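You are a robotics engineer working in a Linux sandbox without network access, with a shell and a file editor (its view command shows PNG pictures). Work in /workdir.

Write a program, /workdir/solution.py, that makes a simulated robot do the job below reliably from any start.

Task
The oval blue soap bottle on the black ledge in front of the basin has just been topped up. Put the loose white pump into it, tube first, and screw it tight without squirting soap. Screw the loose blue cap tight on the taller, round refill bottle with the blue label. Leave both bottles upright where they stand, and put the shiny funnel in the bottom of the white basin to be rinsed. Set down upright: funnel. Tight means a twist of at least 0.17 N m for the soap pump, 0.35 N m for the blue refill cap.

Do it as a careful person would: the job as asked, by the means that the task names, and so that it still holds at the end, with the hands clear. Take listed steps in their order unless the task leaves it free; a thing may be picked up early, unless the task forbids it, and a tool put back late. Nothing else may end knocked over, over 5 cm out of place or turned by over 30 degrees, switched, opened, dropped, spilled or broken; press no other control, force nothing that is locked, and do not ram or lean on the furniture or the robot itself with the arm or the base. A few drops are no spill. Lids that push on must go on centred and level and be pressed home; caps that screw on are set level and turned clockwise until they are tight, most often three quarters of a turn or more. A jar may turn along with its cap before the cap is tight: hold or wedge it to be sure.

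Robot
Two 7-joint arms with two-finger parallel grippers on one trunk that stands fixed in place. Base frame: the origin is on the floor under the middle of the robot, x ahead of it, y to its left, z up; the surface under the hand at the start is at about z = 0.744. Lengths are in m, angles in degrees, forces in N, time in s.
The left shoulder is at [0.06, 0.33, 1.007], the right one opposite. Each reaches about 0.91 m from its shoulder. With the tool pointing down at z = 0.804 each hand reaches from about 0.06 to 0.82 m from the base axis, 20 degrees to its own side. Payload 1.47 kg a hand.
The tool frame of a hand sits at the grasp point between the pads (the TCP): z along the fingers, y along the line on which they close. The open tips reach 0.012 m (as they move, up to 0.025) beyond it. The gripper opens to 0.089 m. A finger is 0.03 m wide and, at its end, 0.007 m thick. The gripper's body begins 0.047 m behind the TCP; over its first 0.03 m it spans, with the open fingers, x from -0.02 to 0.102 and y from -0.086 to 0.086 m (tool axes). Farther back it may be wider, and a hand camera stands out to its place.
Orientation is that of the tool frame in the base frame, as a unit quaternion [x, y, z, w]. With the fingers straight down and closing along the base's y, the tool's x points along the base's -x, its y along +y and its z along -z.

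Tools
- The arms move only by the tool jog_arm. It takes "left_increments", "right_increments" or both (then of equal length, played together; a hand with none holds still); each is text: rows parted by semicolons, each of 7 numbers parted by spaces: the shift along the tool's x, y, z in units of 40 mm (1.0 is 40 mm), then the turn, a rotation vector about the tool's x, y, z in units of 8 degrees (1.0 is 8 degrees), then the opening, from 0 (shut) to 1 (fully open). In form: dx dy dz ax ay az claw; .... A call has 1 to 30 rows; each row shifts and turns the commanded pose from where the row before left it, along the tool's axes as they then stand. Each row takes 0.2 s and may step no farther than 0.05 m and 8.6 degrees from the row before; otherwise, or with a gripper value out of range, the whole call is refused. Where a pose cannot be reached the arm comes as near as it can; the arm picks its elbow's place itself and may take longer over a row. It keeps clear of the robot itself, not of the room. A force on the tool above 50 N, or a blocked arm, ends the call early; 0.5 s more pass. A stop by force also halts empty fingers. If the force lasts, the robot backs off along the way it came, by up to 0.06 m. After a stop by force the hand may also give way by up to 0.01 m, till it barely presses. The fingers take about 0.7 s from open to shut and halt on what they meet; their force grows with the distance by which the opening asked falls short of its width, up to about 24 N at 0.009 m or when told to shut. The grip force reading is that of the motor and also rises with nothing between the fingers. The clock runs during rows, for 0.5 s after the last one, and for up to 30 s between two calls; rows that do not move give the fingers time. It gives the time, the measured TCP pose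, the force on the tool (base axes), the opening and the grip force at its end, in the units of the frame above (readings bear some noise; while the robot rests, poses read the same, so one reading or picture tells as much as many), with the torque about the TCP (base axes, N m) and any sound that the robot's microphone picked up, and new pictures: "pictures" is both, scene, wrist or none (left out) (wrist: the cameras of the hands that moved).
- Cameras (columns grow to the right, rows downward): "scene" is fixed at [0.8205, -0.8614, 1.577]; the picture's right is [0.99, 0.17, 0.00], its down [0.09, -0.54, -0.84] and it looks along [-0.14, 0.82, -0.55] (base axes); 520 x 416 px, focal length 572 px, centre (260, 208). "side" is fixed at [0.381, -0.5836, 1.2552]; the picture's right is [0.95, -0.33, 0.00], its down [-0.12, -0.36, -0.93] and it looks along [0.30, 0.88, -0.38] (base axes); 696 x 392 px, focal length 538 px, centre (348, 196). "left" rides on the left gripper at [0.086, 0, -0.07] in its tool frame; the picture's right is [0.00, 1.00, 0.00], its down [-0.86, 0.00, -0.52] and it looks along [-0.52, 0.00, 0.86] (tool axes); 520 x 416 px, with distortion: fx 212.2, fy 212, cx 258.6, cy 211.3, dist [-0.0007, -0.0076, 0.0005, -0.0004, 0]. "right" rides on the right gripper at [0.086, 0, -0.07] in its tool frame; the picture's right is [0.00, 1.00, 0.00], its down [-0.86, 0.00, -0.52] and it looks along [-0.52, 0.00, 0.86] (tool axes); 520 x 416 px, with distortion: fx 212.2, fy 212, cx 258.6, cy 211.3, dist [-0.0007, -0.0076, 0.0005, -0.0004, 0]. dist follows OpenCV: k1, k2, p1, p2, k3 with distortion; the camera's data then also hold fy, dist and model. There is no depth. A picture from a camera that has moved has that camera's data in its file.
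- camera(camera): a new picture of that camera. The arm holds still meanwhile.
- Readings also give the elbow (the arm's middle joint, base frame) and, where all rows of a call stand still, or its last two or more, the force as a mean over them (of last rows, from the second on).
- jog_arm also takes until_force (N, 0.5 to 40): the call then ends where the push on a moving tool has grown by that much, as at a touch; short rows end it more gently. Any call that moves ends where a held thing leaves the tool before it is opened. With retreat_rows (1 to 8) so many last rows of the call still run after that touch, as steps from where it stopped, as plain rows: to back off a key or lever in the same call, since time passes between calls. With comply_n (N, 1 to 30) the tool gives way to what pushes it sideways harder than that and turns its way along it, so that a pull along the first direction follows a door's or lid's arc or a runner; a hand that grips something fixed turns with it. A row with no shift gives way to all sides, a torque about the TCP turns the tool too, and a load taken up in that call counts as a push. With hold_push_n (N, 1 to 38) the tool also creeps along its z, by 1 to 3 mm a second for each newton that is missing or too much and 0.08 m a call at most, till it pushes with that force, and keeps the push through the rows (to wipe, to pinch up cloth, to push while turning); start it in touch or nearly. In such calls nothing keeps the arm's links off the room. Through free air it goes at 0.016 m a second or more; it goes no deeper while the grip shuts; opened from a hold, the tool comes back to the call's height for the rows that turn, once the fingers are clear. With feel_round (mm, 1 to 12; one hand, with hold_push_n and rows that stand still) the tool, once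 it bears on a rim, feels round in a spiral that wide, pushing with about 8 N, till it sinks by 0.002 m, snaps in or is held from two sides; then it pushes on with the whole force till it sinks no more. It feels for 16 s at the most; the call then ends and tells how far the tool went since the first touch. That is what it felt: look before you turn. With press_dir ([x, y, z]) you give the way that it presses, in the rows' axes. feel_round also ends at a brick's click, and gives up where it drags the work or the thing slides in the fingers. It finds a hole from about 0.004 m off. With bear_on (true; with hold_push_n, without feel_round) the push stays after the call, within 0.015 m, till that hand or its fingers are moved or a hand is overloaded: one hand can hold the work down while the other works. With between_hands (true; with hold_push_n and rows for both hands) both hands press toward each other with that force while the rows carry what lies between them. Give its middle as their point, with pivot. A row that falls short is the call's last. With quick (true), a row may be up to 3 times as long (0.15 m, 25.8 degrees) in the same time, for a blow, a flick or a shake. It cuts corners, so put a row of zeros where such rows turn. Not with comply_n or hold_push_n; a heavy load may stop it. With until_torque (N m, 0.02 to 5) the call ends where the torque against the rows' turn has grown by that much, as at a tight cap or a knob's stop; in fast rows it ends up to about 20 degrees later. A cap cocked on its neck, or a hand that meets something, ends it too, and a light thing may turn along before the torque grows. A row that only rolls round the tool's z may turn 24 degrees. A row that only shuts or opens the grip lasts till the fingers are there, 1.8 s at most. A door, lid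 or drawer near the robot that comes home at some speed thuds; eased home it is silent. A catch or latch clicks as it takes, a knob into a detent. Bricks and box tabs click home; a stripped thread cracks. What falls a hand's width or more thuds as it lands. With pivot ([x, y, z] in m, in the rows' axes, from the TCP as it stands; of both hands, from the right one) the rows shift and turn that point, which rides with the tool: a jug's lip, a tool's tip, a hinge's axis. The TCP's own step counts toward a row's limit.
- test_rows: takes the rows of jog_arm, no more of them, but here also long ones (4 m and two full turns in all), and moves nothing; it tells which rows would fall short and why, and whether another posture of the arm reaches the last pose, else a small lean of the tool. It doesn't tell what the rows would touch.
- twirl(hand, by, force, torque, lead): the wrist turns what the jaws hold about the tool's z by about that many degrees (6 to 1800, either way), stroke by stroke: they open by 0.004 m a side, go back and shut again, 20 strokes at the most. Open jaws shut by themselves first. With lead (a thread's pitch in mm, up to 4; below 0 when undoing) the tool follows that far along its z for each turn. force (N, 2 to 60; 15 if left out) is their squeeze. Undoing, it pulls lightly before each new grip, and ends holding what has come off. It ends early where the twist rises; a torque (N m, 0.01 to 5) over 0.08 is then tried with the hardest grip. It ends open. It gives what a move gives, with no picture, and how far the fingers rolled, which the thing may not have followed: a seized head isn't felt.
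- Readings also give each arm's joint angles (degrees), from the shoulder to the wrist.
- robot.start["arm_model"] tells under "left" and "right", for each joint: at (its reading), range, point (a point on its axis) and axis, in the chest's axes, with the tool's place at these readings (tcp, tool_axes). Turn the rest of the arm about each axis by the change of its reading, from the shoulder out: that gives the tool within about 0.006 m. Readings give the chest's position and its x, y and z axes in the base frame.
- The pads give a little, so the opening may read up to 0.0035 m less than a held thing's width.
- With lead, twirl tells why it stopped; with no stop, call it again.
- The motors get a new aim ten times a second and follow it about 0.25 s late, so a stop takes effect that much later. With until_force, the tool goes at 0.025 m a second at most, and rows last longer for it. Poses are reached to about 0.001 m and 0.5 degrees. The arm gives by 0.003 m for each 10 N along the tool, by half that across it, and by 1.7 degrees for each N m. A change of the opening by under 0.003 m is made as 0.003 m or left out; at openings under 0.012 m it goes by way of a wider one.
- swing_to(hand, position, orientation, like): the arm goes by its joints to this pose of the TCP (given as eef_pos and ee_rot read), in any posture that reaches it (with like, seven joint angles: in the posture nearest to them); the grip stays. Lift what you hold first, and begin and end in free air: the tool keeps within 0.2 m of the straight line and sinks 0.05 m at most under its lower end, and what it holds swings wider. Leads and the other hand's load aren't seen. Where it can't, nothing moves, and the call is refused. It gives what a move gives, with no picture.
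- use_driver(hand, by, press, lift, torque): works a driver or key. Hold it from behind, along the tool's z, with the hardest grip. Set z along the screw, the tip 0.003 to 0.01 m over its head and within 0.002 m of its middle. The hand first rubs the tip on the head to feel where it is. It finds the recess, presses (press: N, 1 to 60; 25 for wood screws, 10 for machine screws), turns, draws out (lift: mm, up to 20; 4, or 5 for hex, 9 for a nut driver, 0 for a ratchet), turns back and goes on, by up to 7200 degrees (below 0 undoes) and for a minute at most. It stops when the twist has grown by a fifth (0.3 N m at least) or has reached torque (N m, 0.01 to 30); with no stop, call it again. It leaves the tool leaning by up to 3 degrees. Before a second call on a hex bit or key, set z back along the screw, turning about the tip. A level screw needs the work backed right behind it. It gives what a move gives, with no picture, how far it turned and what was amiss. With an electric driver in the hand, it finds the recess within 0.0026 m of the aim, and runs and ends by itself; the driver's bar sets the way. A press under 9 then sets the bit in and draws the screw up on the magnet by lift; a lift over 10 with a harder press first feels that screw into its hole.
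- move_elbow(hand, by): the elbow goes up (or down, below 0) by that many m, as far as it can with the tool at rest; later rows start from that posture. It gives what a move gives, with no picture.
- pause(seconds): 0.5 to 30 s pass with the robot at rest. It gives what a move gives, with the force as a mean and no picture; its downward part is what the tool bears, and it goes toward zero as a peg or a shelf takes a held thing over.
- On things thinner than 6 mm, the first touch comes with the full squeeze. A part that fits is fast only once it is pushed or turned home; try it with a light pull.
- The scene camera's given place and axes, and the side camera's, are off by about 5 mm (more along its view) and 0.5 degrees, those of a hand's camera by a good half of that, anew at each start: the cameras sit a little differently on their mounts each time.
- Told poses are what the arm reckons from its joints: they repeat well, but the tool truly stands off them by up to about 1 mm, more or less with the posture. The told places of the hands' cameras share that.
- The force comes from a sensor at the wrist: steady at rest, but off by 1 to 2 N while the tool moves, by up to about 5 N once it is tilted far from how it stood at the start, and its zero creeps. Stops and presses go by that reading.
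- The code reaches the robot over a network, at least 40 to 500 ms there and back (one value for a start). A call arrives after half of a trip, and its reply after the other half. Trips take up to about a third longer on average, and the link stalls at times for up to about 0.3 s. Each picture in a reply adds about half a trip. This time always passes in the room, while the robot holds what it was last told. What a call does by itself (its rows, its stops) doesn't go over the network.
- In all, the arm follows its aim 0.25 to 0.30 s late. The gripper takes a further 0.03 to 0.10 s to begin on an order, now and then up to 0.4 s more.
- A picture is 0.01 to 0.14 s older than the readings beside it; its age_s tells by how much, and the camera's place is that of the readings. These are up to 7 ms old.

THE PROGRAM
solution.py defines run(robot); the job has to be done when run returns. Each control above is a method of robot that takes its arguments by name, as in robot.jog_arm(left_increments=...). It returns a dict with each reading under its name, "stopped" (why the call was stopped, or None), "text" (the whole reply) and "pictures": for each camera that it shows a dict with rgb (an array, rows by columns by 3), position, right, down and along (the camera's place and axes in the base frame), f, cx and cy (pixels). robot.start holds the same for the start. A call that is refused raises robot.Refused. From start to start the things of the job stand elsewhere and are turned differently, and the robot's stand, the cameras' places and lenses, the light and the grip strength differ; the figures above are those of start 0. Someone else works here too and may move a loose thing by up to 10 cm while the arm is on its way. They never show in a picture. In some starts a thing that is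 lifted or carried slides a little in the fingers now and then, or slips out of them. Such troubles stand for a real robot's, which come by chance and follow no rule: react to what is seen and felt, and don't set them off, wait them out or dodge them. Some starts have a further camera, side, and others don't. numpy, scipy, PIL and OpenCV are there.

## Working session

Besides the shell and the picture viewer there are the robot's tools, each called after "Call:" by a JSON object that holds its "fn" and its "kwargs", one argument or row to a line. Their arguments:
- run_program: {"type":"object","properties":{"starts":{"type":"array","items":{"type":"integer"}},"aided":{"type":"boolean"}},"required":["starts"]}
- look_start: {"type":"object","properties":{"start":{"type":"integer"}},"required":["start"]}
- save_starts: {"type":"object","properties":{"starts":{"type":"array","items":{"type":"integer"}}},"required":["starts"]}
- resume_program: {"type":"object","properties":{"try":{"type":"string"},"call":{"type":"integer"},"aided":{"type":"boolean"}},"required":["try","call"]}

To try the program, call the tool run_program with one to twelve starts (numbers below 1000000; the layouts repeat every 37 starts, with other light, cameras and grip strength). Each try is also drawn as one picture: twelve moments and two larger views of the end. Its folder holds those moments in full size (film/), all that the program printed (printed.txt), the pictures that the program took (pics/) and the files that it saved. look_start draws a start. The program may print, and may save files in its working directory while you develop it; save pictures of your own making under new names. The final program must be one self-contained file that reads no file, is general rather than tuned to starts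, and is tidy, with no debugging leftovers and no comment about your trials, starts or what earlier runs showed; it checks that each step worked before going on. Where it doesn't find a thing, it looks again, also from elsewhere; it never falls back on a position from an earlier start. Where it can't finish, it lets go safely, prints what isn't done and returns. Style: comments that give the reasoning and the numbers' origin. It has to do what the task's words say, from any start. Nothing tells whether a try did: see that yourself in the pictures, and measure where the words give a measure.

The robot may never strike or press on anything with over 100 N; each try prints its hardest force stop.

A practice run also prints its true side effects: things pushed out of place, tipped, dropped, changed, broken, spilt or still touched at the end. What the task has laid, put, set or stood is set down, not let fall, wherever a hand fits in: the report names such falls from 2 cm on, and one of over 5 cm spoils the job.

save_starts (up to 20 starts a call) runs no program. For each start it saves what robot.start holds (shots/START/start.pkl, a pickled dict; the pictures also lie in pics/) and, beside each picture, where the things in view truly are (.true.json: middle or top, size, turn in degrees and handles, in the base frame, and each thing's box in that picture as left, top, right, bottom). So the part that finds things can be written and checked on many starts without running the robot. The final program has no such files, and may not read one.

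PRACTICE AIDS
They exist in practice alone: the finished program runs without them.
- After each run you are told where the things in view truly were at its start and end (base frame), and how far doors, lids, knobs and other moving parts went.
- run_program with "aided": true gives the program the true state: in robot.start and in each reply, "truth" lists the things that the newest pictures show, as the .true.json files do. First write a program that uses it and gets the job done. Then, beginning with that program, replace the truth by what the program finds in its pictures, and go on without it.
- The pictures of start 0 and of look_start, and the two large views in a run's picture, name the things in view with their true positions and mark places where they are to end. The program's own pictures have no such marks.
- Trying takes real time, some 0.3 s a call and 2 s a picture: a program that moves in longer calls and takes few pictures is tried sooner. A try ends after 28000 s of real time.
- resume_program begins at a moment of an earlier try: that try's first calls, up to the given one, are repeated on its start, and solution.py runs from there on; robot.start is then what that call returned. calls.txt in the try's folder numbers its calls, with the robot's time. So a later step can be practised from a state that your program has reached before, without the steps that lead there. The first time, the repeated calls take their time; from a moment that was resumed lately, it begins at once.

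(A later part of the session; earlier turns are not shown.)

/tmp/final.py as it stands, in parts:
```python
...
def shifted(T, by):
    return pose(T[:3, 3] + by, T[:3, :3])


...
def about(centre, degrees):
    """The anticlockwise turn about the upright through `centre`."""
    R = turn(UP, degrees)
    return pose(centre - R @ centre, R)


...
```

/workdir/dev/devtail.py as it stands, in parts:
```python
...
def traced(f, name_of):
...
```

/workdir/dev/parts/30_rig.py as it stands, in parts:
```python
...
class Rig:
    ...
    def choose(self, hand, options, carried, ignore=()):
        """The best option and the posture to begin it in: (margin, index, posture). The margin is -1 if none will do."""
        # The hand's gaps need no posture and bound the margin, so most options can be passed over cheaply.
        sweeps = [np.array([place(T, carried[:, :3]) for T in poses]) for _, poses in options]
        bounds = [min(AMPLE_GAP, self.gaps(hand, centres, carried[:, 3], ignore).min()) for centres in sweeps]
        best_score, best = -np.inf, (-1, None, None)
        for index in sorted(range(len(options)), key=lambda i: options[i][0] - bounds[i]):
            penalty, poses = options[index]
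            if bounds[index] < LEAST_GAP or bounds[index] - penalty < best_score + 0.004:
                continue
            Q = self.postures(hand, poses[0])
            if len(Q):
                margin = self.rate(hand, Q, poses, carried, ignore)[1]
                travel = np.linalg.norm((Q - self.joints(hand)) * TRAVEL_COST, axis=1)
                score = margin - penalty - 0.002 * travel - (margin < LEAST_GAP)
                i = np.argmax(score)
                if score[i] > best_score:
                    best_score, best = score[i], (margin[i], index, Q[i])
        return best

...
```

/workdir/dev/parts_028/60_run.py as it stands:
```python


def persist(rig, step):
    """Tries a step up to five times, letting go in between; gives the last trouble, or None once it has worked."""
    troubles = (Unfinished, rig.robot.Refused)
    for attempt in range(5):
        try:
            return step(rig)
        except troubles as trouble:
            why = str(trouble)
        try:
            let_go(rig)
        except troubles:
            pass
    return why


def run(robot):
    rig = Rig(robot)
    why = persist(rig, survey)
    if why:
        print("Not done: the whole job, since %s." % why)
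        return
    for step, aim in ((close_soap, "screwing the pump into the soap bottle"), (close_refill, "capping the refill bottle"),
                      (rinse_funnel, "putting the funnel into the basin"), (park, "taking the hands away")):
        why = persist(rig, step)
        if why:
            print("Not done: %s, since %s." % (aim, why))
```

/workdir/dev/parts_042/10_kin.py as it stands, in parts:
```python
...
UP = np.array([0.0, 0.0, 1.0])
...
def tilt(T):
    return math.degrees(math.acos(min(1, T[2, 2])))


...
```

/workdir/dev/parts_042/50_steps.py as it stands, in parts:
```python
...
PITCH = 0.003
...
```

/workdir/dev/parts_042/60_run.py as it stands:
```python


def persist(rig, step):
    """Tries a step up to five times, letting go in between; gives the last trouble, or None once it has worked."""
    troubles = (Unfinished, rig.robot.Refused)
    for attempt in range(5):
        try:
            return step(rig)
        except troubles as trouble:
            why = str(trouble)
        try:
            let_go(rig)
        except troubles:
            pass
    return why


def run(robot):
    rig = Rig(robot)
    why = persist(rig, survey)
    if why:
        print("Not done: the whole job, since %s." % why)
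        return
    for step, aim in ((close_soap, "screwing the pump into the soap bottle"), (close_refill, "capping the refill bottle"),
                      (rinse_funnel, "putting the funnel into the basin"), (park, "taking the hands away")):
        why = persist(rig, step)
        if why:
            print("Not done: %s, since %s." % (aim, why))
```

```bash
cd /workdir; cat dev/parts/50_steps.py
```

```text
# ---------------------------------------------------------------------------------------------------------------------
# Looking round


def retire(rig, hand):
    """Takes an empty hand up over the tallest bottle (0.92) and back to its own side."""
    height = rig.tool(hand)[2, 3]
    if height < 0.95:
        rig.move(hand, rig.way_up(hand, 0.96 - height))
    if not rig.near(hand, REST[hand]):
        rig.swing(hand, REST[hand])


def park(rig):
    """Retires both hands, first the one whose place of rest is freer."""
    for hand in sorted(OTHER, key=lambda hand: -rig.clearance(hand, REST[hand][None], rig.carried(hand))[0]):
        retire(rig, hand)


def face_basin(rig, hand):
    """Calibrates a hand's camera, with the basin's bottom behind the fingers; gives its view of the basin."""
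    sight = unit([-0.086, 0, 0.07])  # from the camera to the TCP; 0.23 along it keeps the hand well over the rim
    for y in (0, -0.05, 0.05):
        options = [(abs(facing) * 1e-4, [rig.room @ pose([0, y, BASIN_Z] - 0.23 * R @ sight, R)])
                   for facing in range(-45, 46, 15) for lean in (80, 65, 50) for R in [tool_axes(facing, lean)]]
        rig.go(hand, options, 0.05)
        if calibrate(rig, hand):
            break
    return look(rig, hand)


def survey(rig):
    """Finds the basin, which places the whole room, and calibrates the hands' cameras."""
    pictures = rig.robot.start["pictures"]
    if rig.room is None and not find_basin(rig, [View(picture) for picture in pictures.values()]):
        for hand in OTHER:  # tipping the hands on the spot makes their cameras look farther ahead
            T = rig.tool(hand)
            rig.move(hand, [pose(T[:3, 3], turn([0, 1, 0], -20) @ T[:3, :3])])
        if not find_basin(rig, [View(rig.picture(camera)) for camera in pictures]):
            raise Unfinished("the basin is nowhere to be seen")
    views = []
    for hand in OTHER:
        park(rig)
        views.append(face_basin(rig, hand))
    if not find_basin(rig, views):
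        raise Unfinished("the basin is not where it seemed to be")


def overview(rig, hand, y):
    """The view from above the ledge's front edge, high enough to take in the ledge's whole length."""
    retire(rig, OTHER[hand])
    rig.go(hand, [(abs(facing) * 1e-4 + 0.1 * up, [rig.room @ pose([-0.36, y, 1.02 + up], tool_axes(facing, 40))])
                  for facing in (0, -20, 20, -40, 40) for up in (0, 0.05)])
    return look(rig, hand)


def locate(rig, names):
    """Searches until these things are known, each time from another pair of places along the ledge."""
    for left, right in ((0.06, -0.13), (0.14, -0.03), (-0.05, -0.28)):
        if all(name in rig.things for name in names):
            return
        park(rig)
        views = [overview(rig, "left", left), overview(rig, "right", right)]
        for name in ("soap", "refill", "funnel", "pump", "cap"):  # the big ones first, since they hide the small ones
            if name not in rig.things:
                find(rig, name, views)
    for name in names:
        if name not in rig.things:
            raise Unfinished("the %s is nowhere to be seen" % name)


# ---------------------------------------------------------------------------------------------------------------------
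# Gripping. A finger is 0.03 wide, so its corners lie 0.015 from its middle. A grip is (penalty, tool pose).

FACINGS = range(-180, 180, 15)


def collar_grips(P):
    """Pinches on the lying pump's collar, with the camera on the head's side, so that it is on top later."""
    to_head = unit(P[:3, 2] * [1, 1, 0])
    centre = P[:3, 3] + 0.005 * to_head  # the fingers then hardly stick out under the collar, where the neck will be
    corners = np.array([(x, y, 0) for x in (-0.015, 0.015) for y in (-0.025, 0.025)])  # of the open fingertips
    grips = []
    for roll in (0, 10, -10, 15, -15, 20, -20, 25, -25):  # away from the basin or a bottle
        for lean in (0, -5, 5, -10, 10):
            R = turn(to_head, roll) @ tool_axes(azimuth(to_head), lean)
            # The deeper past the collar's axis the safer the hold, but the ledge lies 0.0145 under that axis.
            depth = min(0.011, (0.0138 + (corners @ R[2]).min()) / -R[2, 2])
            if depth > 0.003:
                grips.append((1.2 * (0.011 - depth), pose(centre + (depth - tip_reach(0.032)) * R[:, 2], R)))
    return grips


def side_grip(foot, facing, lean, width):
    """The tool pose for a pinch on something round and upright, with the fingers' lowest corner level with `foot`."""
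    R = tool_axes(facing, lean)
    corner = foot + 0.015 * (lean - 45) / 45 * heading(facing)  # at any lean the pads then straddle the axis
    return pose(corner + R @ [0.015, 0, -tip_reach(width)], R)


def round_grips(rig, hand, name, goals, use, ignore=()):
    """Pinches on a round thing, as a function of its pose.

    It stays upright, so the hand keeps its lean; each lean is rated by the margin that it leaves for the poses
    use(grip) at the best of the goals.
    """
    def grips(foot, lean):
        return [side_grip(foot + GRIP_Z[name] * UP, facing, lean, WIDTH[name]) for facing in FACINGS]

    balls = hand_balls(WIDTH[name] + 0.012)
    margins = {lean: rig.choose(hand, [(0, use(G)) for goal in goals for G in grips(goal, lean)], balls, ignore)[0]
               for lean in (0, 20, 35, 50, 60, 70)}
    return lambda T: [(AMPLE_GAP - margin + lean * 1e-4, G) for lean, margin in margins.items()
                      if margin > 2 * LEAST_GAP for G in grips(T[:3, 3], lean)]


def tip_grips(T):
    """Shallow pinches high on the funnel's spout, with no more than the fingertips' upper corners past it."""
    spout = T[:3, 3] + 0.062 * UP
    return [(abs(facing) * 2e-5 + (0.008 - depth) * 1.5 + aside,
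             pose(spout + depth * heading(facing) + R @ [-0.014, aside, -tip_reach(0.018)], R))
            for facing in range(-20, 26, 5) for lean in (35, 50, 65, 80)
            for depth, aside in ((0.008, 0), (0.005, 0.002)) for R in [tool_axes(facing, lean)]]


def pinch(rig, hand, name):
    """Shuts the fingers; if they meet the thing's width, notes it as held, centred and squared by the flat pads."""
    if abs(rig.grip(hand, 0) - WIDTH[name]) > 0.003:  # as much as the pads give
        return False
    D = np.linalg.inv(rig.tool(hand)) @ rig.things[name]
    square = Rotation.align_vectors([D[:3, 2] * (1, 0, 1)], [D[:3, 2]])[0].as_matrix()
    rig.held[hand] = (name, pose(D[:3, 3] * (1, 0, 1), square @ D[:3, :3]))
    return True


def release(rig, hand, opening, back):
    """Opens the fingers and draws them back by this much."""
    if rig.held[hand]:
        rig.things[rig.held[hand][0]] = rig.holding(hand)
    rig.held[hand] = None
    rig.grip(hand, opening)
    if back:
        rig.move(hand, [backed(rig.tool(hand), back)])


def take(rig, hand, name, grips, opening, lift):
    """Picks a thing up by the best of grips(its pose), looking at it twice more on the way in case it is moved."""
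    for _ in range(4):
        planned = rig.things[name]
        options = [(penalty, [before, G, before, shifted(before, max(0, lift - 0.03) * UP)])
                   for penalty, G in grips(planned)
                   for before in (backed(G, 0.06), shifted(backed(G, 0.03), 0.05 * UP))]
        before, G = rig.go(hand, options, opening, [name])[:2]
        for approach in (pose(0.3 * before[:3, 3] + 0.7 * G[:3, 3], G[:3, :3]), G):
            confirm(rig, name, [look(rig, hand)])
            change = rig.things[name] @ np.linalg.inv(planned)
            if distance(change @ G, G) > 0.012:  # too far for the planned gaps to hold
                break
            touched = rig.jog(hand, [change @ approach], step=0.005, until_force=5)
            if touched and distance(rig.tool(hand), change @ G) > 0.003:
                break
        else:
            if pinch(rig, hand, name):
                way = rig.way_up(hand, lift)
                rig.way_back = [T @ rig.held[hand][1] for T in way[::-1]]
                rig.move(hand, way)
                return
        rig.grip(hand, opening)
        rig.move(hand, [before])
    raise Unfinished("the %s could not be gripped" % name)


def upright(rig, hand, centre, facing=None):
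    """The tool pose at which the held thing stands upright with its origin at `centre`."""
    grip, axes = rig.held[hand][1], rig.tool(hand)[:3, :3]
    level = Rotation.align_vectors([UP], [axes @ grip[:3, 2]])[0].as_matrix() @ axes
    if facing is not None:
        level = turn(UP, facing - 90 - azimuth(level[:, 1])) @ level
    return pose(centre - level @ grip[:3, 3], level)


def hold(rig, hand, top):
    """Grips this top's bottle from the side where it stands, so that it can't turn along."""
    bottle = BOTTLE[top]
    for _ in range(4):
        planned = rig.things[bottle]
        if bottle == "soap":
            # At its widest and squarely on its two ends: gripped aslant, an oval turns or pops out of the fingers.
            square = (azimuth(planned[:3, 1]) + 90) % 180 - 90
            ways = [(abs(skew) * 8e-4 + up * 0.3, square + skew, LEDGE_Z + 0.039 + up)
                    for skew in (0, 5, -5) for up in (0, 0.009)]
        else:
            # Halfway up, and from the right, which leaves most room to the left hand.
            ways = [(abs(facing - 60) * 1e-4, facing, LEDGE_Z + 0.086) for facing in range(0, 100, 15)]
        options = [(penalty + (90 - lean) * 5e-4, [backed(G, 0.065), backed(G, 0.005)]) for penalty, facing, z in ways
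                   for lean in (90, 83) for G in [pose(rig.axis(bottle, z), tool_axes(facing, lean))]]
        before, G = rig.go(hand, options, OPEN, [bottle, top] if rig.on_bottle(top) else [bottle])
        confirm(rig, bottle, [look(rig, hand)])
        change = rig.things[bottle] @ np.linalg.inv(planned)
        if distance(change @ G, G) > 0.012:
            continue
        touched = rig.jog(hand, [change @ before, change @ G], step=0.005, until_force=5)
        if not touched and abs(rig.grip(hand, 0) - WIDTH[bottle]) < 0.005:
            T = rig.tool(hand)  # the fingers have drawn the bottle to their middle
            aside = T[:3, 1] @ (T[:3, 3] - rig.axis(bottle, T[2, 3]))
            rig.things[bottle] = shifted(rig.things[bottle], aside * T[:3, 1] * [1, 1, 0])
            return
        release(rig, hand, OPEN, 0.06)
    raise Unfinished("the %s bottle could not be held" % bottle)


def unhold(rig, hand, top):
    """Lets go of this top's bottle, and looks that it still stands there."""
    release(rig, hand, OPEN, 0.07)
    confirm(rig, BOTTLE[top], [look(rig, hand)])


# ---------------------------------------------------------------------------------------------------------------------
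# Setting a top on its neck and screwing it tight

TIGHT = {"pump": 0.17, "cap": 0.35}  # N m, as the task asks
RISE = {"pump": 0.06, "cap": 0.03}  # takes the fingertips from their grip to above the head or the cap


def thread_tube(rig, hand):
    """Feeds the held pump's tube into the soap bottle, until the collar is just above the neck."""
    sightings = []

    def measure(check):  # the clear bottle shows poorly from above, so the median of the last five sightings is used
        views = [look(rig, hand)]
        check_held(rig, hand, views)
        check(rig, "soap", views)
        sightings.append(rig.things["soap"][:3, 3])
        rig.things["soap"] = pose(np.median(sightings[-5:], 0), rig.things["soap"][:3, :3])

    above = SEAT_Z["pump"] - TUBE_TIP[2] + 0.017  # the neck's rim is about as high as the seated collar's middle
    rig.go(hand, [(abs(facing - 10) * 1e-4,
                   [upright(rig, hand, rig.axis("soap", z), facing) for z in (above, SEAT_Z["pump"])])
                  for facing in range(-10, 70, 10)], ignore=["soap"])
    for _ in range(8):
        # First it is the tube's tip that has to be over the opening. It goes in once a look finds it there.
        measure(confirm)
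        T = upright(rig, hand, rig.axis("soap", above - 0.008))
        T = shifted(T, (rig.axis("soap", 0) - place(T @ rig.held[hand][1], TUBE_TIP)) * [1, 1, 0])
        if distance(T, rig.tool(hand)) > 0.003:
            rig.move(hand, [T], step=0.015)
        elif rig.feel_way(hand, shifted(T, -0.025 * UP)):
            rig.move(hand, [shifted(T, 0.008 * UP)], step=0.015)
        else:
            break
    else:
        raise Unfinished("the tube does not go into the bottle")
    for z in (0.056, 0.022):  # then the collar: until the chamber is at the opening, and until it is inside
        measure(refine)
        if rig.feel_way(hand, upright(rig, hand, rig.axis("soap", SEAT_Z["pump"] + z))):
            raise Unfinished("the pump catches in the neck")


def seat(rig, hand, top, cameras):
    """Sets the held top level over the neck and lowers it until the thread bears it.

    It has only half a millimetre of play, less than sight can tell, so the height at which it touches decides: on the
    thread, or 0.01 higher on the rim. From the rim it is worked round until it drops over the neck.
    """
    def measure():
        check_held(rig, hand, [look(rig, camera) for camera in cameras])

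    def height():
        return rig.holding(hand)[2, 3] - SEAT_Z[top]

    def lower(T):
        floor = rig.tool(hand)[2, 3] - height() - 0.004
        rig.jog(hand, [T, shifted(T, (floor - T[2, 3]) * UP)], step=0.0015, until_force=3)

    bottle = BOTTLE[top]
    for attempt in range(12):
        for _ in range(3):
            measure()
            T = upright(rig, hand, rig.axis(bottle, SEAT_Z[top] + 0.015))
            there = distance(T, rig.tool(hand)) < 0.003
            rig.feel_way(hand, T)
            if there:
                break
        lower(shifted(T, min(0.0015, 0.0005 * attempt) * heading(137.5 * attempt)))  # golden angles spread evenly
        T = rig.tool(hand)
        if height() > 0.006 and rig.claw[OTHER[hand]] == 0:
            rig.jog(hand, [], rest=2, hold_push_n=8, feel_round=4, press_dir=[float(v) for v in -T[2, :3]])
        elif height() > 0.006:
            # feel_round would drag a bottle that isn't held. So the top stirs instead, three and a half times round,
            # sinking from just over the rim to 0.0011 under its touch, where the arm's give makes some 4 N.
            radii = np.linspace(*((0.0033, 0.0012) if attempt % 2 == 0 else (0.002, 0.002)), 28)
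            levels = np.linspace(0.0006, -0.0011, 28)
            rig.move(hand, [shifted(T, radii[k] * heading(45 * k + 100 * attempt) + levels[k] * UP) for k in range(28)])
            lower(shifted(T, levels[-1] * UP))
        if height() < 0.006:
            measure()  # the hand also sinks when the top merely slides up in the fingers
        if height() < 0.003:
            rig.things[bottle] = pose([*rig.holding(hand)[:2, 3], LEDGE_Z], rig.things[bottle][:3, :3])
            rig.turned[top] = 0
            return
        rig.move(hand, [shifted(rig.tool(hand), (0.015 - height()) * UP)])
    raise Unfinished("the %s does not go over the neck" % top)


def stroke_poses(G, centre, degrees, rise):
    """Coming down to the grip G and turning it clockwise about the upright through `centre`."""
    turns = np.linspace(0, degrees, 1 + math.ceil(degrees / 20))[1:]
    return [shifted(G, rise * UP), G] + [about(centre, -a) @ G for a in turns]


def stroke_options(grips, centre, rise):
    """Each grip with a long, a middling and a short stroke; the long one is preferred."""
    return [(penalty + (180 - degrees) * 5e-5, stroke_poses(G, centre, degrees, rise))
            for penalty, G in grips for degrees in (180, 100, 60)]


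def regrip(rig, hand, top):
    """Takes the top that sits on its bottle from above, in a posture that leaves room to turn it."""
    bottle, opening = BOTTLE[top], WIDTH[top] + 0.01
    for _ in range(4):
        centre = rig.axis(bottle, min(rig.things[top][2, 3], SEAT_Z[top] + 0.008))
        if top == "pump":  # the fingers pass on both sides of the head, with the nozzle sticking out between them
            ways = [(azimuth(rig.things[top][:3, 0]) + a, 0) for a in (0, 180)]
        else:
            ways = [(facing, lean) for facing in range(-180, 180, 20) for lean in (0, 20, 35)]
        grips = [(lean * 1e-4, side_grip(centre + GRIP_Z[top] * UP, facing, lean, WIDTH[top])) for facing, lean in ways]
        before, G = rig.go(hand, stroke_options(grips, centre, RISE[top]), opening, [top, bottle])[:2]
        check_top(rig, top, [look(rig, hand), look(rig, OTHER[hand])])
        if top == "pump" and abs(rig.things[top][:3, 0] @ G[:3, 1]) > math.sin(math.radians(10)):
            continue  # a finger might come down on the nozzle, and squirt
        before, G = (shifted(T, rig.things[top][:3, 3] - centre) for T in (before, G))
        if not rig.jog(hand, [before, G], step=0.005, until_force=3) and pinch(rig, hand, top):
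            return
        rig.grip(hand, opening)
        rig.move(hand, [before])
    raise Unfinished("the %s could not be gripped on its bottle" % top)


def free_turn(rig, hand, centre, opening, ignore):
    """How many degrees the hand can turn clockwise about the upright through `centre`, and still open there."""
    Q, T, carried = rig.joints(hand)[None], rig.tool(hand), hand_balls(opening)
    for degrees in range(0, 300, 10):
        Q, margin = rig.rate(hand, Q, [about(centre, -degrees - 10) @ T], carried, ignore)
        if margin[0] < LEAST_GAP - 0.001:  # a little under what the stroke was chosen by
            return degrees
    return 300


def stroke(rig, hand, top, centre, limit):
    """Turns the gripped top clockwise by up to `limit` degrees; gives the degrees turned and the twist that it bears.

    A loose top turns with about 0.02 N m, so it is spun until 0.12 N m. From there it goes 3 degrees at a time, with
    the twist read at rest, until twice in a row that is a good third over what is asked; much more might strip it.
    """
    start, zero, turned, twists = rig.tool(hand), rig.twist(hand, centre), 0, []
    while turned < limit - 2:
        snug = len(twists) > 0 and (len(twists) < 3 or max(twists[-3:]) > 0.08)  # else it was only a rough spot
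        if not snug:
            twists = []
        end = min(limit, turned + (3 if snug else 120))
        poses = [shifted(about(centre, -a) @ start, -PITCH * a / 360 * UP) for a in [*np.arange(turned, end, 5)[1:], end]]
        before = azimuth(rig.tool(hand)[:3, 1])
        stopped = rig.jog(hand, poses, rest=2, **({} if snug else {"until_torque": 0.12}))
        turned += (before - azimuth(rig.tool(hand)[:3, 1]) + 90) % 360 - 90
        twist = rig.twist(hand, centre) - zero
        if snug or stopped or twist > 0.1:
            twists.append(twist)
        tight = len(twists) > 1 and min(twists[-2:]) > 1.35 * TIGHT[top]
        if tight or len(twists) > 18:  # the twist rises over some 35 degrees; past 54, the fingers must be slipping
            break
    return turned, np.median(twists[-3:]) if twists else 0.0


def screw(rig, hand, top):
    """Turns the top stroke by stroke until it is tight, and leaves the hand above it."""
    opening = WIDTH[top] + 0.01
    for _ in range(14):  # a turn and a half takes nine of the shortest strokes
        if not rig.held[hand]:
            regrip(rig, hand, top)
        if rig.holding(hand)[2, 3] > SEAT_Z[top] + 0.003:
            seat(rig, hand, top, OTHER)
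        centre = rig.holding(hand)[:3, 3]
        turned, twist = stroke(rig, hand, top, centre, free_turn(rig, hand, centre, opening, [top, BOTTLE[top]]))
        rig.turned[top] += turned
        release(rig, hand, opening, 0)
        rig.move(hand, [shifted(rig.tool(hand), RISE[top] * UP)])
        if twist > 1.15 * TIGHT[top]:  # with an allowance for the sensor's error
            if rig.turned[top] < 270:  # a sound thread takes three quarters of a turn or more
                raise Unfinished("the %s is cocked on its neck" % top)
            return
    raise Unfinished("the %s does not get tight" % top)
```

```bash
cd /workdir; cat dev/parts/60_run.py; echo -------; cat dev/devtail.py; echo ------; cat dev/exp.sh dev/rep.py dev/summ.py dev/slip.py
```

```text
# ---------------------------------------------------------------------------------------------------------------------
# The job. Each step begins with empty hands and from whatever is known, so that it can simply be run again.
# Openings before a grip are about 0.01 over the thing's width; lifts take it over the basin's rim or its neighbours.


def close_soap(rig):
    locate(rig, ["soap", "pump"])
    retire(rig, "left")
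    if not rig.on_bottle("pump"):
        take(rig, "right", "pump", collar_grips, 0.037, 0.14)
        thread_tube(rig, "right")
        seat(rig, "right", "pump", ["right"])
        release(rig, "right", 0.045, 0.06)
    hold(rig, "right", "pump")
    screw(rig, "left", "pump")
    unhold(rig, "right", "pump")


def close_refill(rig):
    both = ["cap", "refill"]
    locate(rig, both)
    hold(rig, "right", "cap")
    if not rig.on_bottle("cap"):
        centre = rig.axis("refill", SEAT_Z["cap"])
        grips = round_grips(rig, "left", "cap", [centre], lambda G: stroke_poses(G, centre, 60, 0.04), both)
        take(rig, "left", "cap", grips, 0.045, 0.04)
        over_neck = [(0, upright(rig, "left", centre, facing)) for facing in FACINGS]
        rig.go("left", stroke_options(over_neck, centre, 0.04), ignore=both)
        rig.feel_way("left", shifted(rig.tool("left"), -0.02 * UP))  # into the holding hand's view
        seat(rig, "left", "cap", OTHER)
    screw(rig, "left", "cap")
    unhold(rig, "right", "cap")


def draw_out(rig, hand):
    """Slides the funnel from under the basin's overhang by more than its radius, the way that the fingers came."""
    take(rig, hand, "funnel", tip_grips, 0.018, 0)
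    T = rig.tool(hand)
    rig.jog(hand, [shifted(T, -0.055 * unit(T[:3, 2] * [1, 1, 0]))], step=0.005, until_force=6)
    release(rig, hand, 0.03, 0.05)


def rinse_funnel(rig):
    hand = "left"
    locate(rig, ["funnel"])
    for _ in range(3):
        # With its spout this near the rim, the funnel can neither be gripped fully nor lifted past the rim.
        if -0.02 < rim_distance(place(np.linalg.inv(rig.room), rig.things["funnel"][:3, 3])) < 0.028:
            draw_out(rig, hand)
    # The flat of the bottom measures 0.16 by 0.24; these spots lie wholly on it, and beside the drain (radius 0.028).
    spots = [place(rig.room, [x, y, BASIN_Z]) for x in (-0.03, 0.01) for y in (0.073, -0.073)]
    grips = round_grips(rig, hand, "funnel", spots, lambda G: [shifted(G, 0.1 * UP), G, backed(G, 0.05)])
    take(rig, hand, "funnel", grips, 0.024, 0.15)
    goals = [upright(rig, hand, spot, facing) for spot in spots for facing in FACINGS]
    G = rig.go(hand, [(0, [shifted(G, 0.1 * UP), shifted(G, 0.004 * UP)]) for G in goals])[1]
    # The last of the way is felt, and goes far enough either side of the bottom to allow for a slide in the fingers.
    rig.move(hand, [shifted(G, 0.02 * UP)], step=0.015)
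    rig.jog(hand, [shifted(G, -0.018 * UP)], step=0.0015, until_force=2.5)
    check_held(rig, hand, [look(rig, hand)])
    release(rig, hand, 0.04, 0.06)
    rig.things["funnel"] = pose([*rig.things["funnel"][:2, 3], BASIN_Z])
    confirm(rig, "funnel", [look(rig, hand)])  # that it stands there upright


def let_go(rig):
    """Leaves a held top on its bottle, puts anything else back the way that it was taken, and frees a bottle last."""
    for hand in sorted(OTHER, key=lambda hand: not rig.held[hand]):
        if rig.held[hand]:
            name, grip = rig.held[hand]
            if rig.on_bottle(name):
                rig.feel_way(hand, upright(rig, hand, rig.axis(BOTTLE[name], SEAT_Z[name])))
            elif len(rig.way_back) > 1:
                way = [T @ np.linalg.inv(grip) for T in rig.way_back]
                rig.move(hand, rig.way_up(hand, 0.02))
                rig.go(hand, [(0, way[:-3])], ignore=BOTTLE.values())  # it may have lain right against a bottle
                rig.jog(hand, way + [shifted(way[-1], -0.008 * UP)], step=0.004, until_force=3)
        if rig.claw[hand] == 0:
            release(rig, hand, min(OPEN, max(0.04, rig.opening(hand) + 0.015)), 0.06)


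def persist(rig, step):
    """Tries a step up to five times, each time with empty hands; gives the last trouble, or None once it has worked."""
    for _ in range(5):
        try:
            let_go(rig)
            step(rig)
            return None
        except (Unfinished, rig.robot.Refused) as trouble:
            why = str(trouble)
    return why


def run(robot):
    rig = Rig(robot)
    why = persist(rig, survey)
    if why:
        print("Not done: the whole job, since %s." % why)
        return
    for step, aim in ((close_soap, "screwing the pump into the soap bottle"),
                      (close_refill, "screwing the cap on the refill bottle"),
                      (rinse_funnel, "putting the funnel into the basin"),
                      (park, "taking the hands away")):
        why = persist(rig, step)
        if why:
            print("Not done: %s, since %s." % (aim, why))
-------


# ---- dev helpers
import pickle, time, builtins, functools
np.set_printoptions(precision=4, suppress=True, linewidth=200)
LOG = []
_LOGF = open("log.txt", "w")
def print(*a):
    builtins.print(*a, file=_LOGF); _LOGF.flush()
    if str(a[0]).startswith(("!!", "Not done")): builtins.print(" ".join(map(str, a))[:150])
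TRUE = {}; FRESH = set(); RIG = []
NAMES=dict(soap='blue soap bottle',refill='soap refill bottle',funnel='funnel',cap='blue refill cap',pump='soap pump')
def note_truth(r):
    if r.get("truth") is not None and r.get("pictures"): FRESH.clear()
    for t in r.get("truth") or []: TRUE[t["name"]] = t; FRESH.add(t["name"])
def true_at(name):
    if NAMES[name] not in FRESH: return None
    t=TRUE[NAMES[name]]; c=np.array(t['centre'])
    if name=='pump': return c-0.0475*unit(TRUE['soap pump head']['axis']) if 'soap pump head' in FRESH else None
    c=c-dict(soap=.061,refill=.086,funnel=.039,cap=.009)[name]*UP
    return c-0.0065*heading(t['yaw']) if name=='funnel' else c
def err(name, T):
    c=true_at(name)
    return '' if c is None else 'ERR %s tilt %s' % (np.round((T[:3,3]-c)*1000,1), TRUE[NAMES[name]].get('tilt'))
_call = Rig.call
def call(self, control, **a):
    self.n = getattr(self, "n", 0) + 1
    h = a.get("hand") or ("left" if "left_increments" in a else "right")
    try: s = _call(self, control, **a)
    except self.robot.Refused as e: print("#%d refused" % self.n, control, h, str(e)[:200]); raise
    except Unfinished: print("#%d" % self.n, control, h, self.reading["text"][-400:]); raise
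    r = self.reading; note_truth(r)
    extra = {k: v for k, v in a.items() if k not in ("hand", "left_increments", "right_increments", "position", "orientation", "like", "pictures", "press_dir")}
    print("#%d %.1f %s %s" % (self.n, r["t"], control, h), extra or "", r[h + "_eef_pos"], "q", [round(v) for v in r[h + "_joint angles"]],
          "dq %.0f" % np.abs(np.array(a["like"]) - r[h + "_joint angles"]).max() if "like" in a else "",
          "F", r[h + "_contact_force"], "M", r[h + "_wrist_torque"], "w", r[h + "_gripper_width"], r[h + "_grip_force"], s or "",
          [l for l in r["text"].split("\n") if not l.startswith(("t:", "left_", "right_", "chest", "left joints", "right joints", "stopped in", "stops so"))] or "")
    return s
Rig.call = call
def snap(self, cam, tag=""):
    r = self.robot.camera(camera=cam); note_truth(r); self.n = getattr(self, "n", 0) + 1
    LOG.append(dict(n=self.n, tag=tag, cam=cam, pic=r["pictures"][cam], read={k: v for k, v in self.reading.items() if k not in ("pictures", "truth")}, truth=r.get("truth"),
                    things=dict(self.things), room=self.room, held=dict(self.held), mounts=dict(self.mount), claw=dict(self.claw), turned=dict(self.turned), way_back=self.way_back))
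    print("#%d snap" % self.n, cam, tag)
    return r["pictures"][cam]
Rig.picture = snap
LAST = []
_shows = shows
def shows(edges, least):
    if least > 0: LAST.append("%.2f/%d" % (edges.mean() if len(edges) else 0, len(edges)))
    return _shows(edges, least)
def traced(f, name_of):
    def g(rig, *a):
        name = name_of(rig, *a); old = rig.where().get(name); LAST.clear()
        try: return f(rig, *a)
        finally:
            T = rig.where().get(name)
            print("   " + f.__name__, name, " ".join(LAST), "" if T is None else "%s az %.0f tilt %.1f" % (T[:3, 3], azimuth(T[:3, 0]), tilt(T)),
                  "" if T is None or old is None else "d %s" % np.round((T - old)[:3, 3] * 1000, 1), "" if T is None else err(name, T), rig.room[:2, 3] if name == 'basin' and rig.room is not None else "")
    return g
find, confirm, check_top = (traced(f, lambda rig, name, *a: name) for f in (find, confirm, check_top))
check_held = traced(check_held, lambda rig, hand, *a: rig.held[hand][0])
find_basin = traced(find_basin, lambda *a: 'basin'); calibrate = traced(calibrate, lambda rig, hand: hand)
def announced(f):
    def g(rig, *a):
        print("==", f.__name__, *[x for x in a if isinstance(x, str)], "cpu %.0f" % time.process_time())
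        try: r = f(rig, *a)
        except (Unfinished, rig.robot.Refused) as e:
            if f.__name__ in ("survey", "close_soap", "close_refill", "rinse_funnel", "let_go"):
                print("!! #%d" % rig.n, f.__name__, e); rig.picture('scene')
            raise
        if f.__name__ == "stroke": print("stroke", r[0], rig.turned[a[1]] + r[0], round(r[1], 2))
        return r
    return g
for _n in "survey close_soap close_refill rinse_funnel let_go take thread_tube seat hold regrip stroke".split(): globals()[_n] = announced(globals()[_n])
_run = run
def run(robot):
    note_truth(robot.start)
    try: _run(robot)
    finally: print('cpu', time.process_time()); pickle.dump(LOG, open("log.pkl", "wb"))
------
#!/bin/bash
# dev build: parts + logging tail (+ optional experiment file)
cd /workdir; cat dev/parts/[0-8]*.py dev/devtail.py "$@" > solution.py; python3 -m py_compile solution.py
def rep(p,a,b,n=1):
    p='/workdir/dev/parts/'+p; s=open(p).read(); assert s.count(a)>=1,a; assert n==0 or s.count(a)==n,(s.count(a),a); open(p,'w').write(s.replace(a,b))
import sys,re,numpy as np,glob
def num(s): return [float(x) for x in re.findall(r'-?\d+\.?\d*',s)]
for d in sorted(sys.argv[1:]):
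    L=open(d+'/log.txt').read().split('\n'); out=[]; sec=''; pecks=0; odd=[]; fmax=0; 
    for l in L:
        if l.startswith('=='):
            if sec.startswith('seat'): out.append('%s:%d'%(sec.split()[2],pecks))
            sec=l[3:]; pecks=0
        elif l.startswith('stroke'): a=num(l); out.append('%d/%.2f'%(a[1],a[2]) if a[2] else '%d'%a[1])
        elif l.startswith(('!!','Not done')): odd.append(l[:110])
        elif l.startswith('#') and ' F ' in l:
            if 'stopped in row' in l and 'until_force' in l:
                if sec.startswith('seat'): pecks+=1
                elif "2.5}" not in l: odd.append(l.split()[0]+' touch in '+sec.split()[0])
            if 'feel_round' in l: pecks+=100
            F=np.linalg.norm(num(re.search(r' F (\[.*?\])',l).group(1))); fmax=max(fmax,F)
            m=re.search(r'leant|sound|thud|blocked|crack|short',l)
            if m: odd.append(l.split()[0]+' '+l[max(0,m.start()-30):m.end()+50])
        elif 'refused' in l: odd.append(l[:70])
        elif l.startswith('   '):
            w=l.split(); m=re.search(r'ERR (\[.*?\])',l); s=re.search(r'(\d\.\d\d)/(\d+)',l)
            if m and np.linalg.norm(num(m.group(1)))>(4.5 if w[1]=='funnel' else 3): odd.append('%s %s err %s %s'%(w[0],w[1],m.group(1),s and s.group(0)))
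            elif s and w[0]!='find' and float(s.group(1))<dict(soap=.3,refill=.3).get(w[1],.42): odd.append('%s %s weak %s'%(w[0],w[1],s.group(0)))
    print(d.split('/')[-1],' '.join(out),'Fmax %.0f'%fmax,L[-2][:7]); 
    for o in odd: print('      ',o)


# ---- dev: the fingers open by themselves once per thing, during the lift
class Slippery:
    def __init__(s, robot):
        s.r = robot; s.done = set(); s.rng = np.random.default_rng(int(abs(robot.start["left_eef_pos"][0]) * 1e4)); s.rig = None
    def __getattr__(s, k): return getattr(s.r, k)
    def jog_arm(s, **a):
        h = "left" if "left_increments" in a else "right"; held = s.rig.held[h]
        if not held or held[0] in s.done or held[0] not in SLIP or "until_force" in a: return s.r.jog_arm(**a)
        s.done.add(held[0]); rows = a[h + "_increments"].split(";")
        k = int(s.rng.integers(min(4, len(rows)), len(rows) + 1)); w = (WIDTH[held[0]] + 0.01) / OPEN
        rows = rows[:k] + ["0 0 0 0 0 0 %.3f" % w] * 3 + ["0 0 0 0 0 0 0"] * 3
        r = dict(s.r.jog_arm(**{h + "_increments": ";".join(rows)})); r["stopped"] = "slip"
        print("!! SLIP", held[0], "from %.3f" % (r[h + "_eef_pos"][2] - s.rig.tool(h)[2, 3]))
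        return r
SLIP = ("pump", "cap", "funnel")
_init = Rig.__init__
def init(self, robot):
    _init(self, Slippery(robot)); self.robot.rig = self
Rig.__init__ = init
```

```bash
cd /workdir; python3 - <<'E'
import sys
sys.path.insert(0,'dev'); from rep import rep
rep('30_rig.py','"""The best option and the posture to begin it in: (margin, index, posture). The margin is -1 if none will do."""','"""The best option and the posture to begin it in: (margin, index, posture); margin -1 if none will do."""')
rep('50_steps.py','''        poses = [shifted(about(centre, -a) @ start, -PITCH * a / 360 * UP) for a in [*np.arange(turned, end, 5)[1:], end]]
''','''        angles = [*np.arange(turned, end, 5)[1:], end]
        poses = [shifted(about(centre, -a) @ start, -PITCH * a / 360 * UP) for a in angles]
''')
s=open('dev/devtail.py').read()
s=s.replace("LOG = []\n","LOG = []\ndef tilt(T): return math.degrees(math.acos(max(-1, min(1, T[2, 2]))))\n",1)
s=s.replace("find, confirm, check_top = (traced(f, lambda rig, name, *a: name) for f in (find, confirm, check_top))","find, refine, check_top = (traced(f, lambda rig, name, *a: name) for f in (find, refine, check_top))")
open('dev/devtail.py','w').write(s)
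E
awk 'length>120{print FILENAME": "FNR}' dev/parts/*.py; dev/exp.sh; cat dev/scores.py; ls runs | tail -5
```

```text
import glob,re,sys,collections,numpy as np
S=collections.defaultdict(list)
for d in sorted(sum([glob.glob(p) for p in sys.argv[1:]],[])):
    ctx=''; k=0
    for l in open(d+'/log.txt'):
        if l.startswith('=='): ctx=l.split()[1]; k=0
        m=re.match(r'\s+(confirm|refine|check_held|check_top|find|calibrate|find_basin) (\w+) ((?:[-\d.]+/\d+ ?)+)',l)
        if m:
            v=[x.split('/') for x in m[3].split()]
            s,n=max(v,key=lambda x:(float(x[0])-.2)*int(x[1])) if m[1]=='find' else v[-1]
            S[(m[1],m[2],ctx if m[1] in('confirm','refine') else '')].append((float(s),int(n),d[5:]))
for k,v in sorted(S.items()):
    a=np.array([x[0] for x in v if x[1]>=25]); print(k,len(v),'unseen',len(v)-len(a),'low',np.sort(a)[:5],'med',np.median(a))
043_start126
043_start127
043_start128
043_start129
044_start118
```

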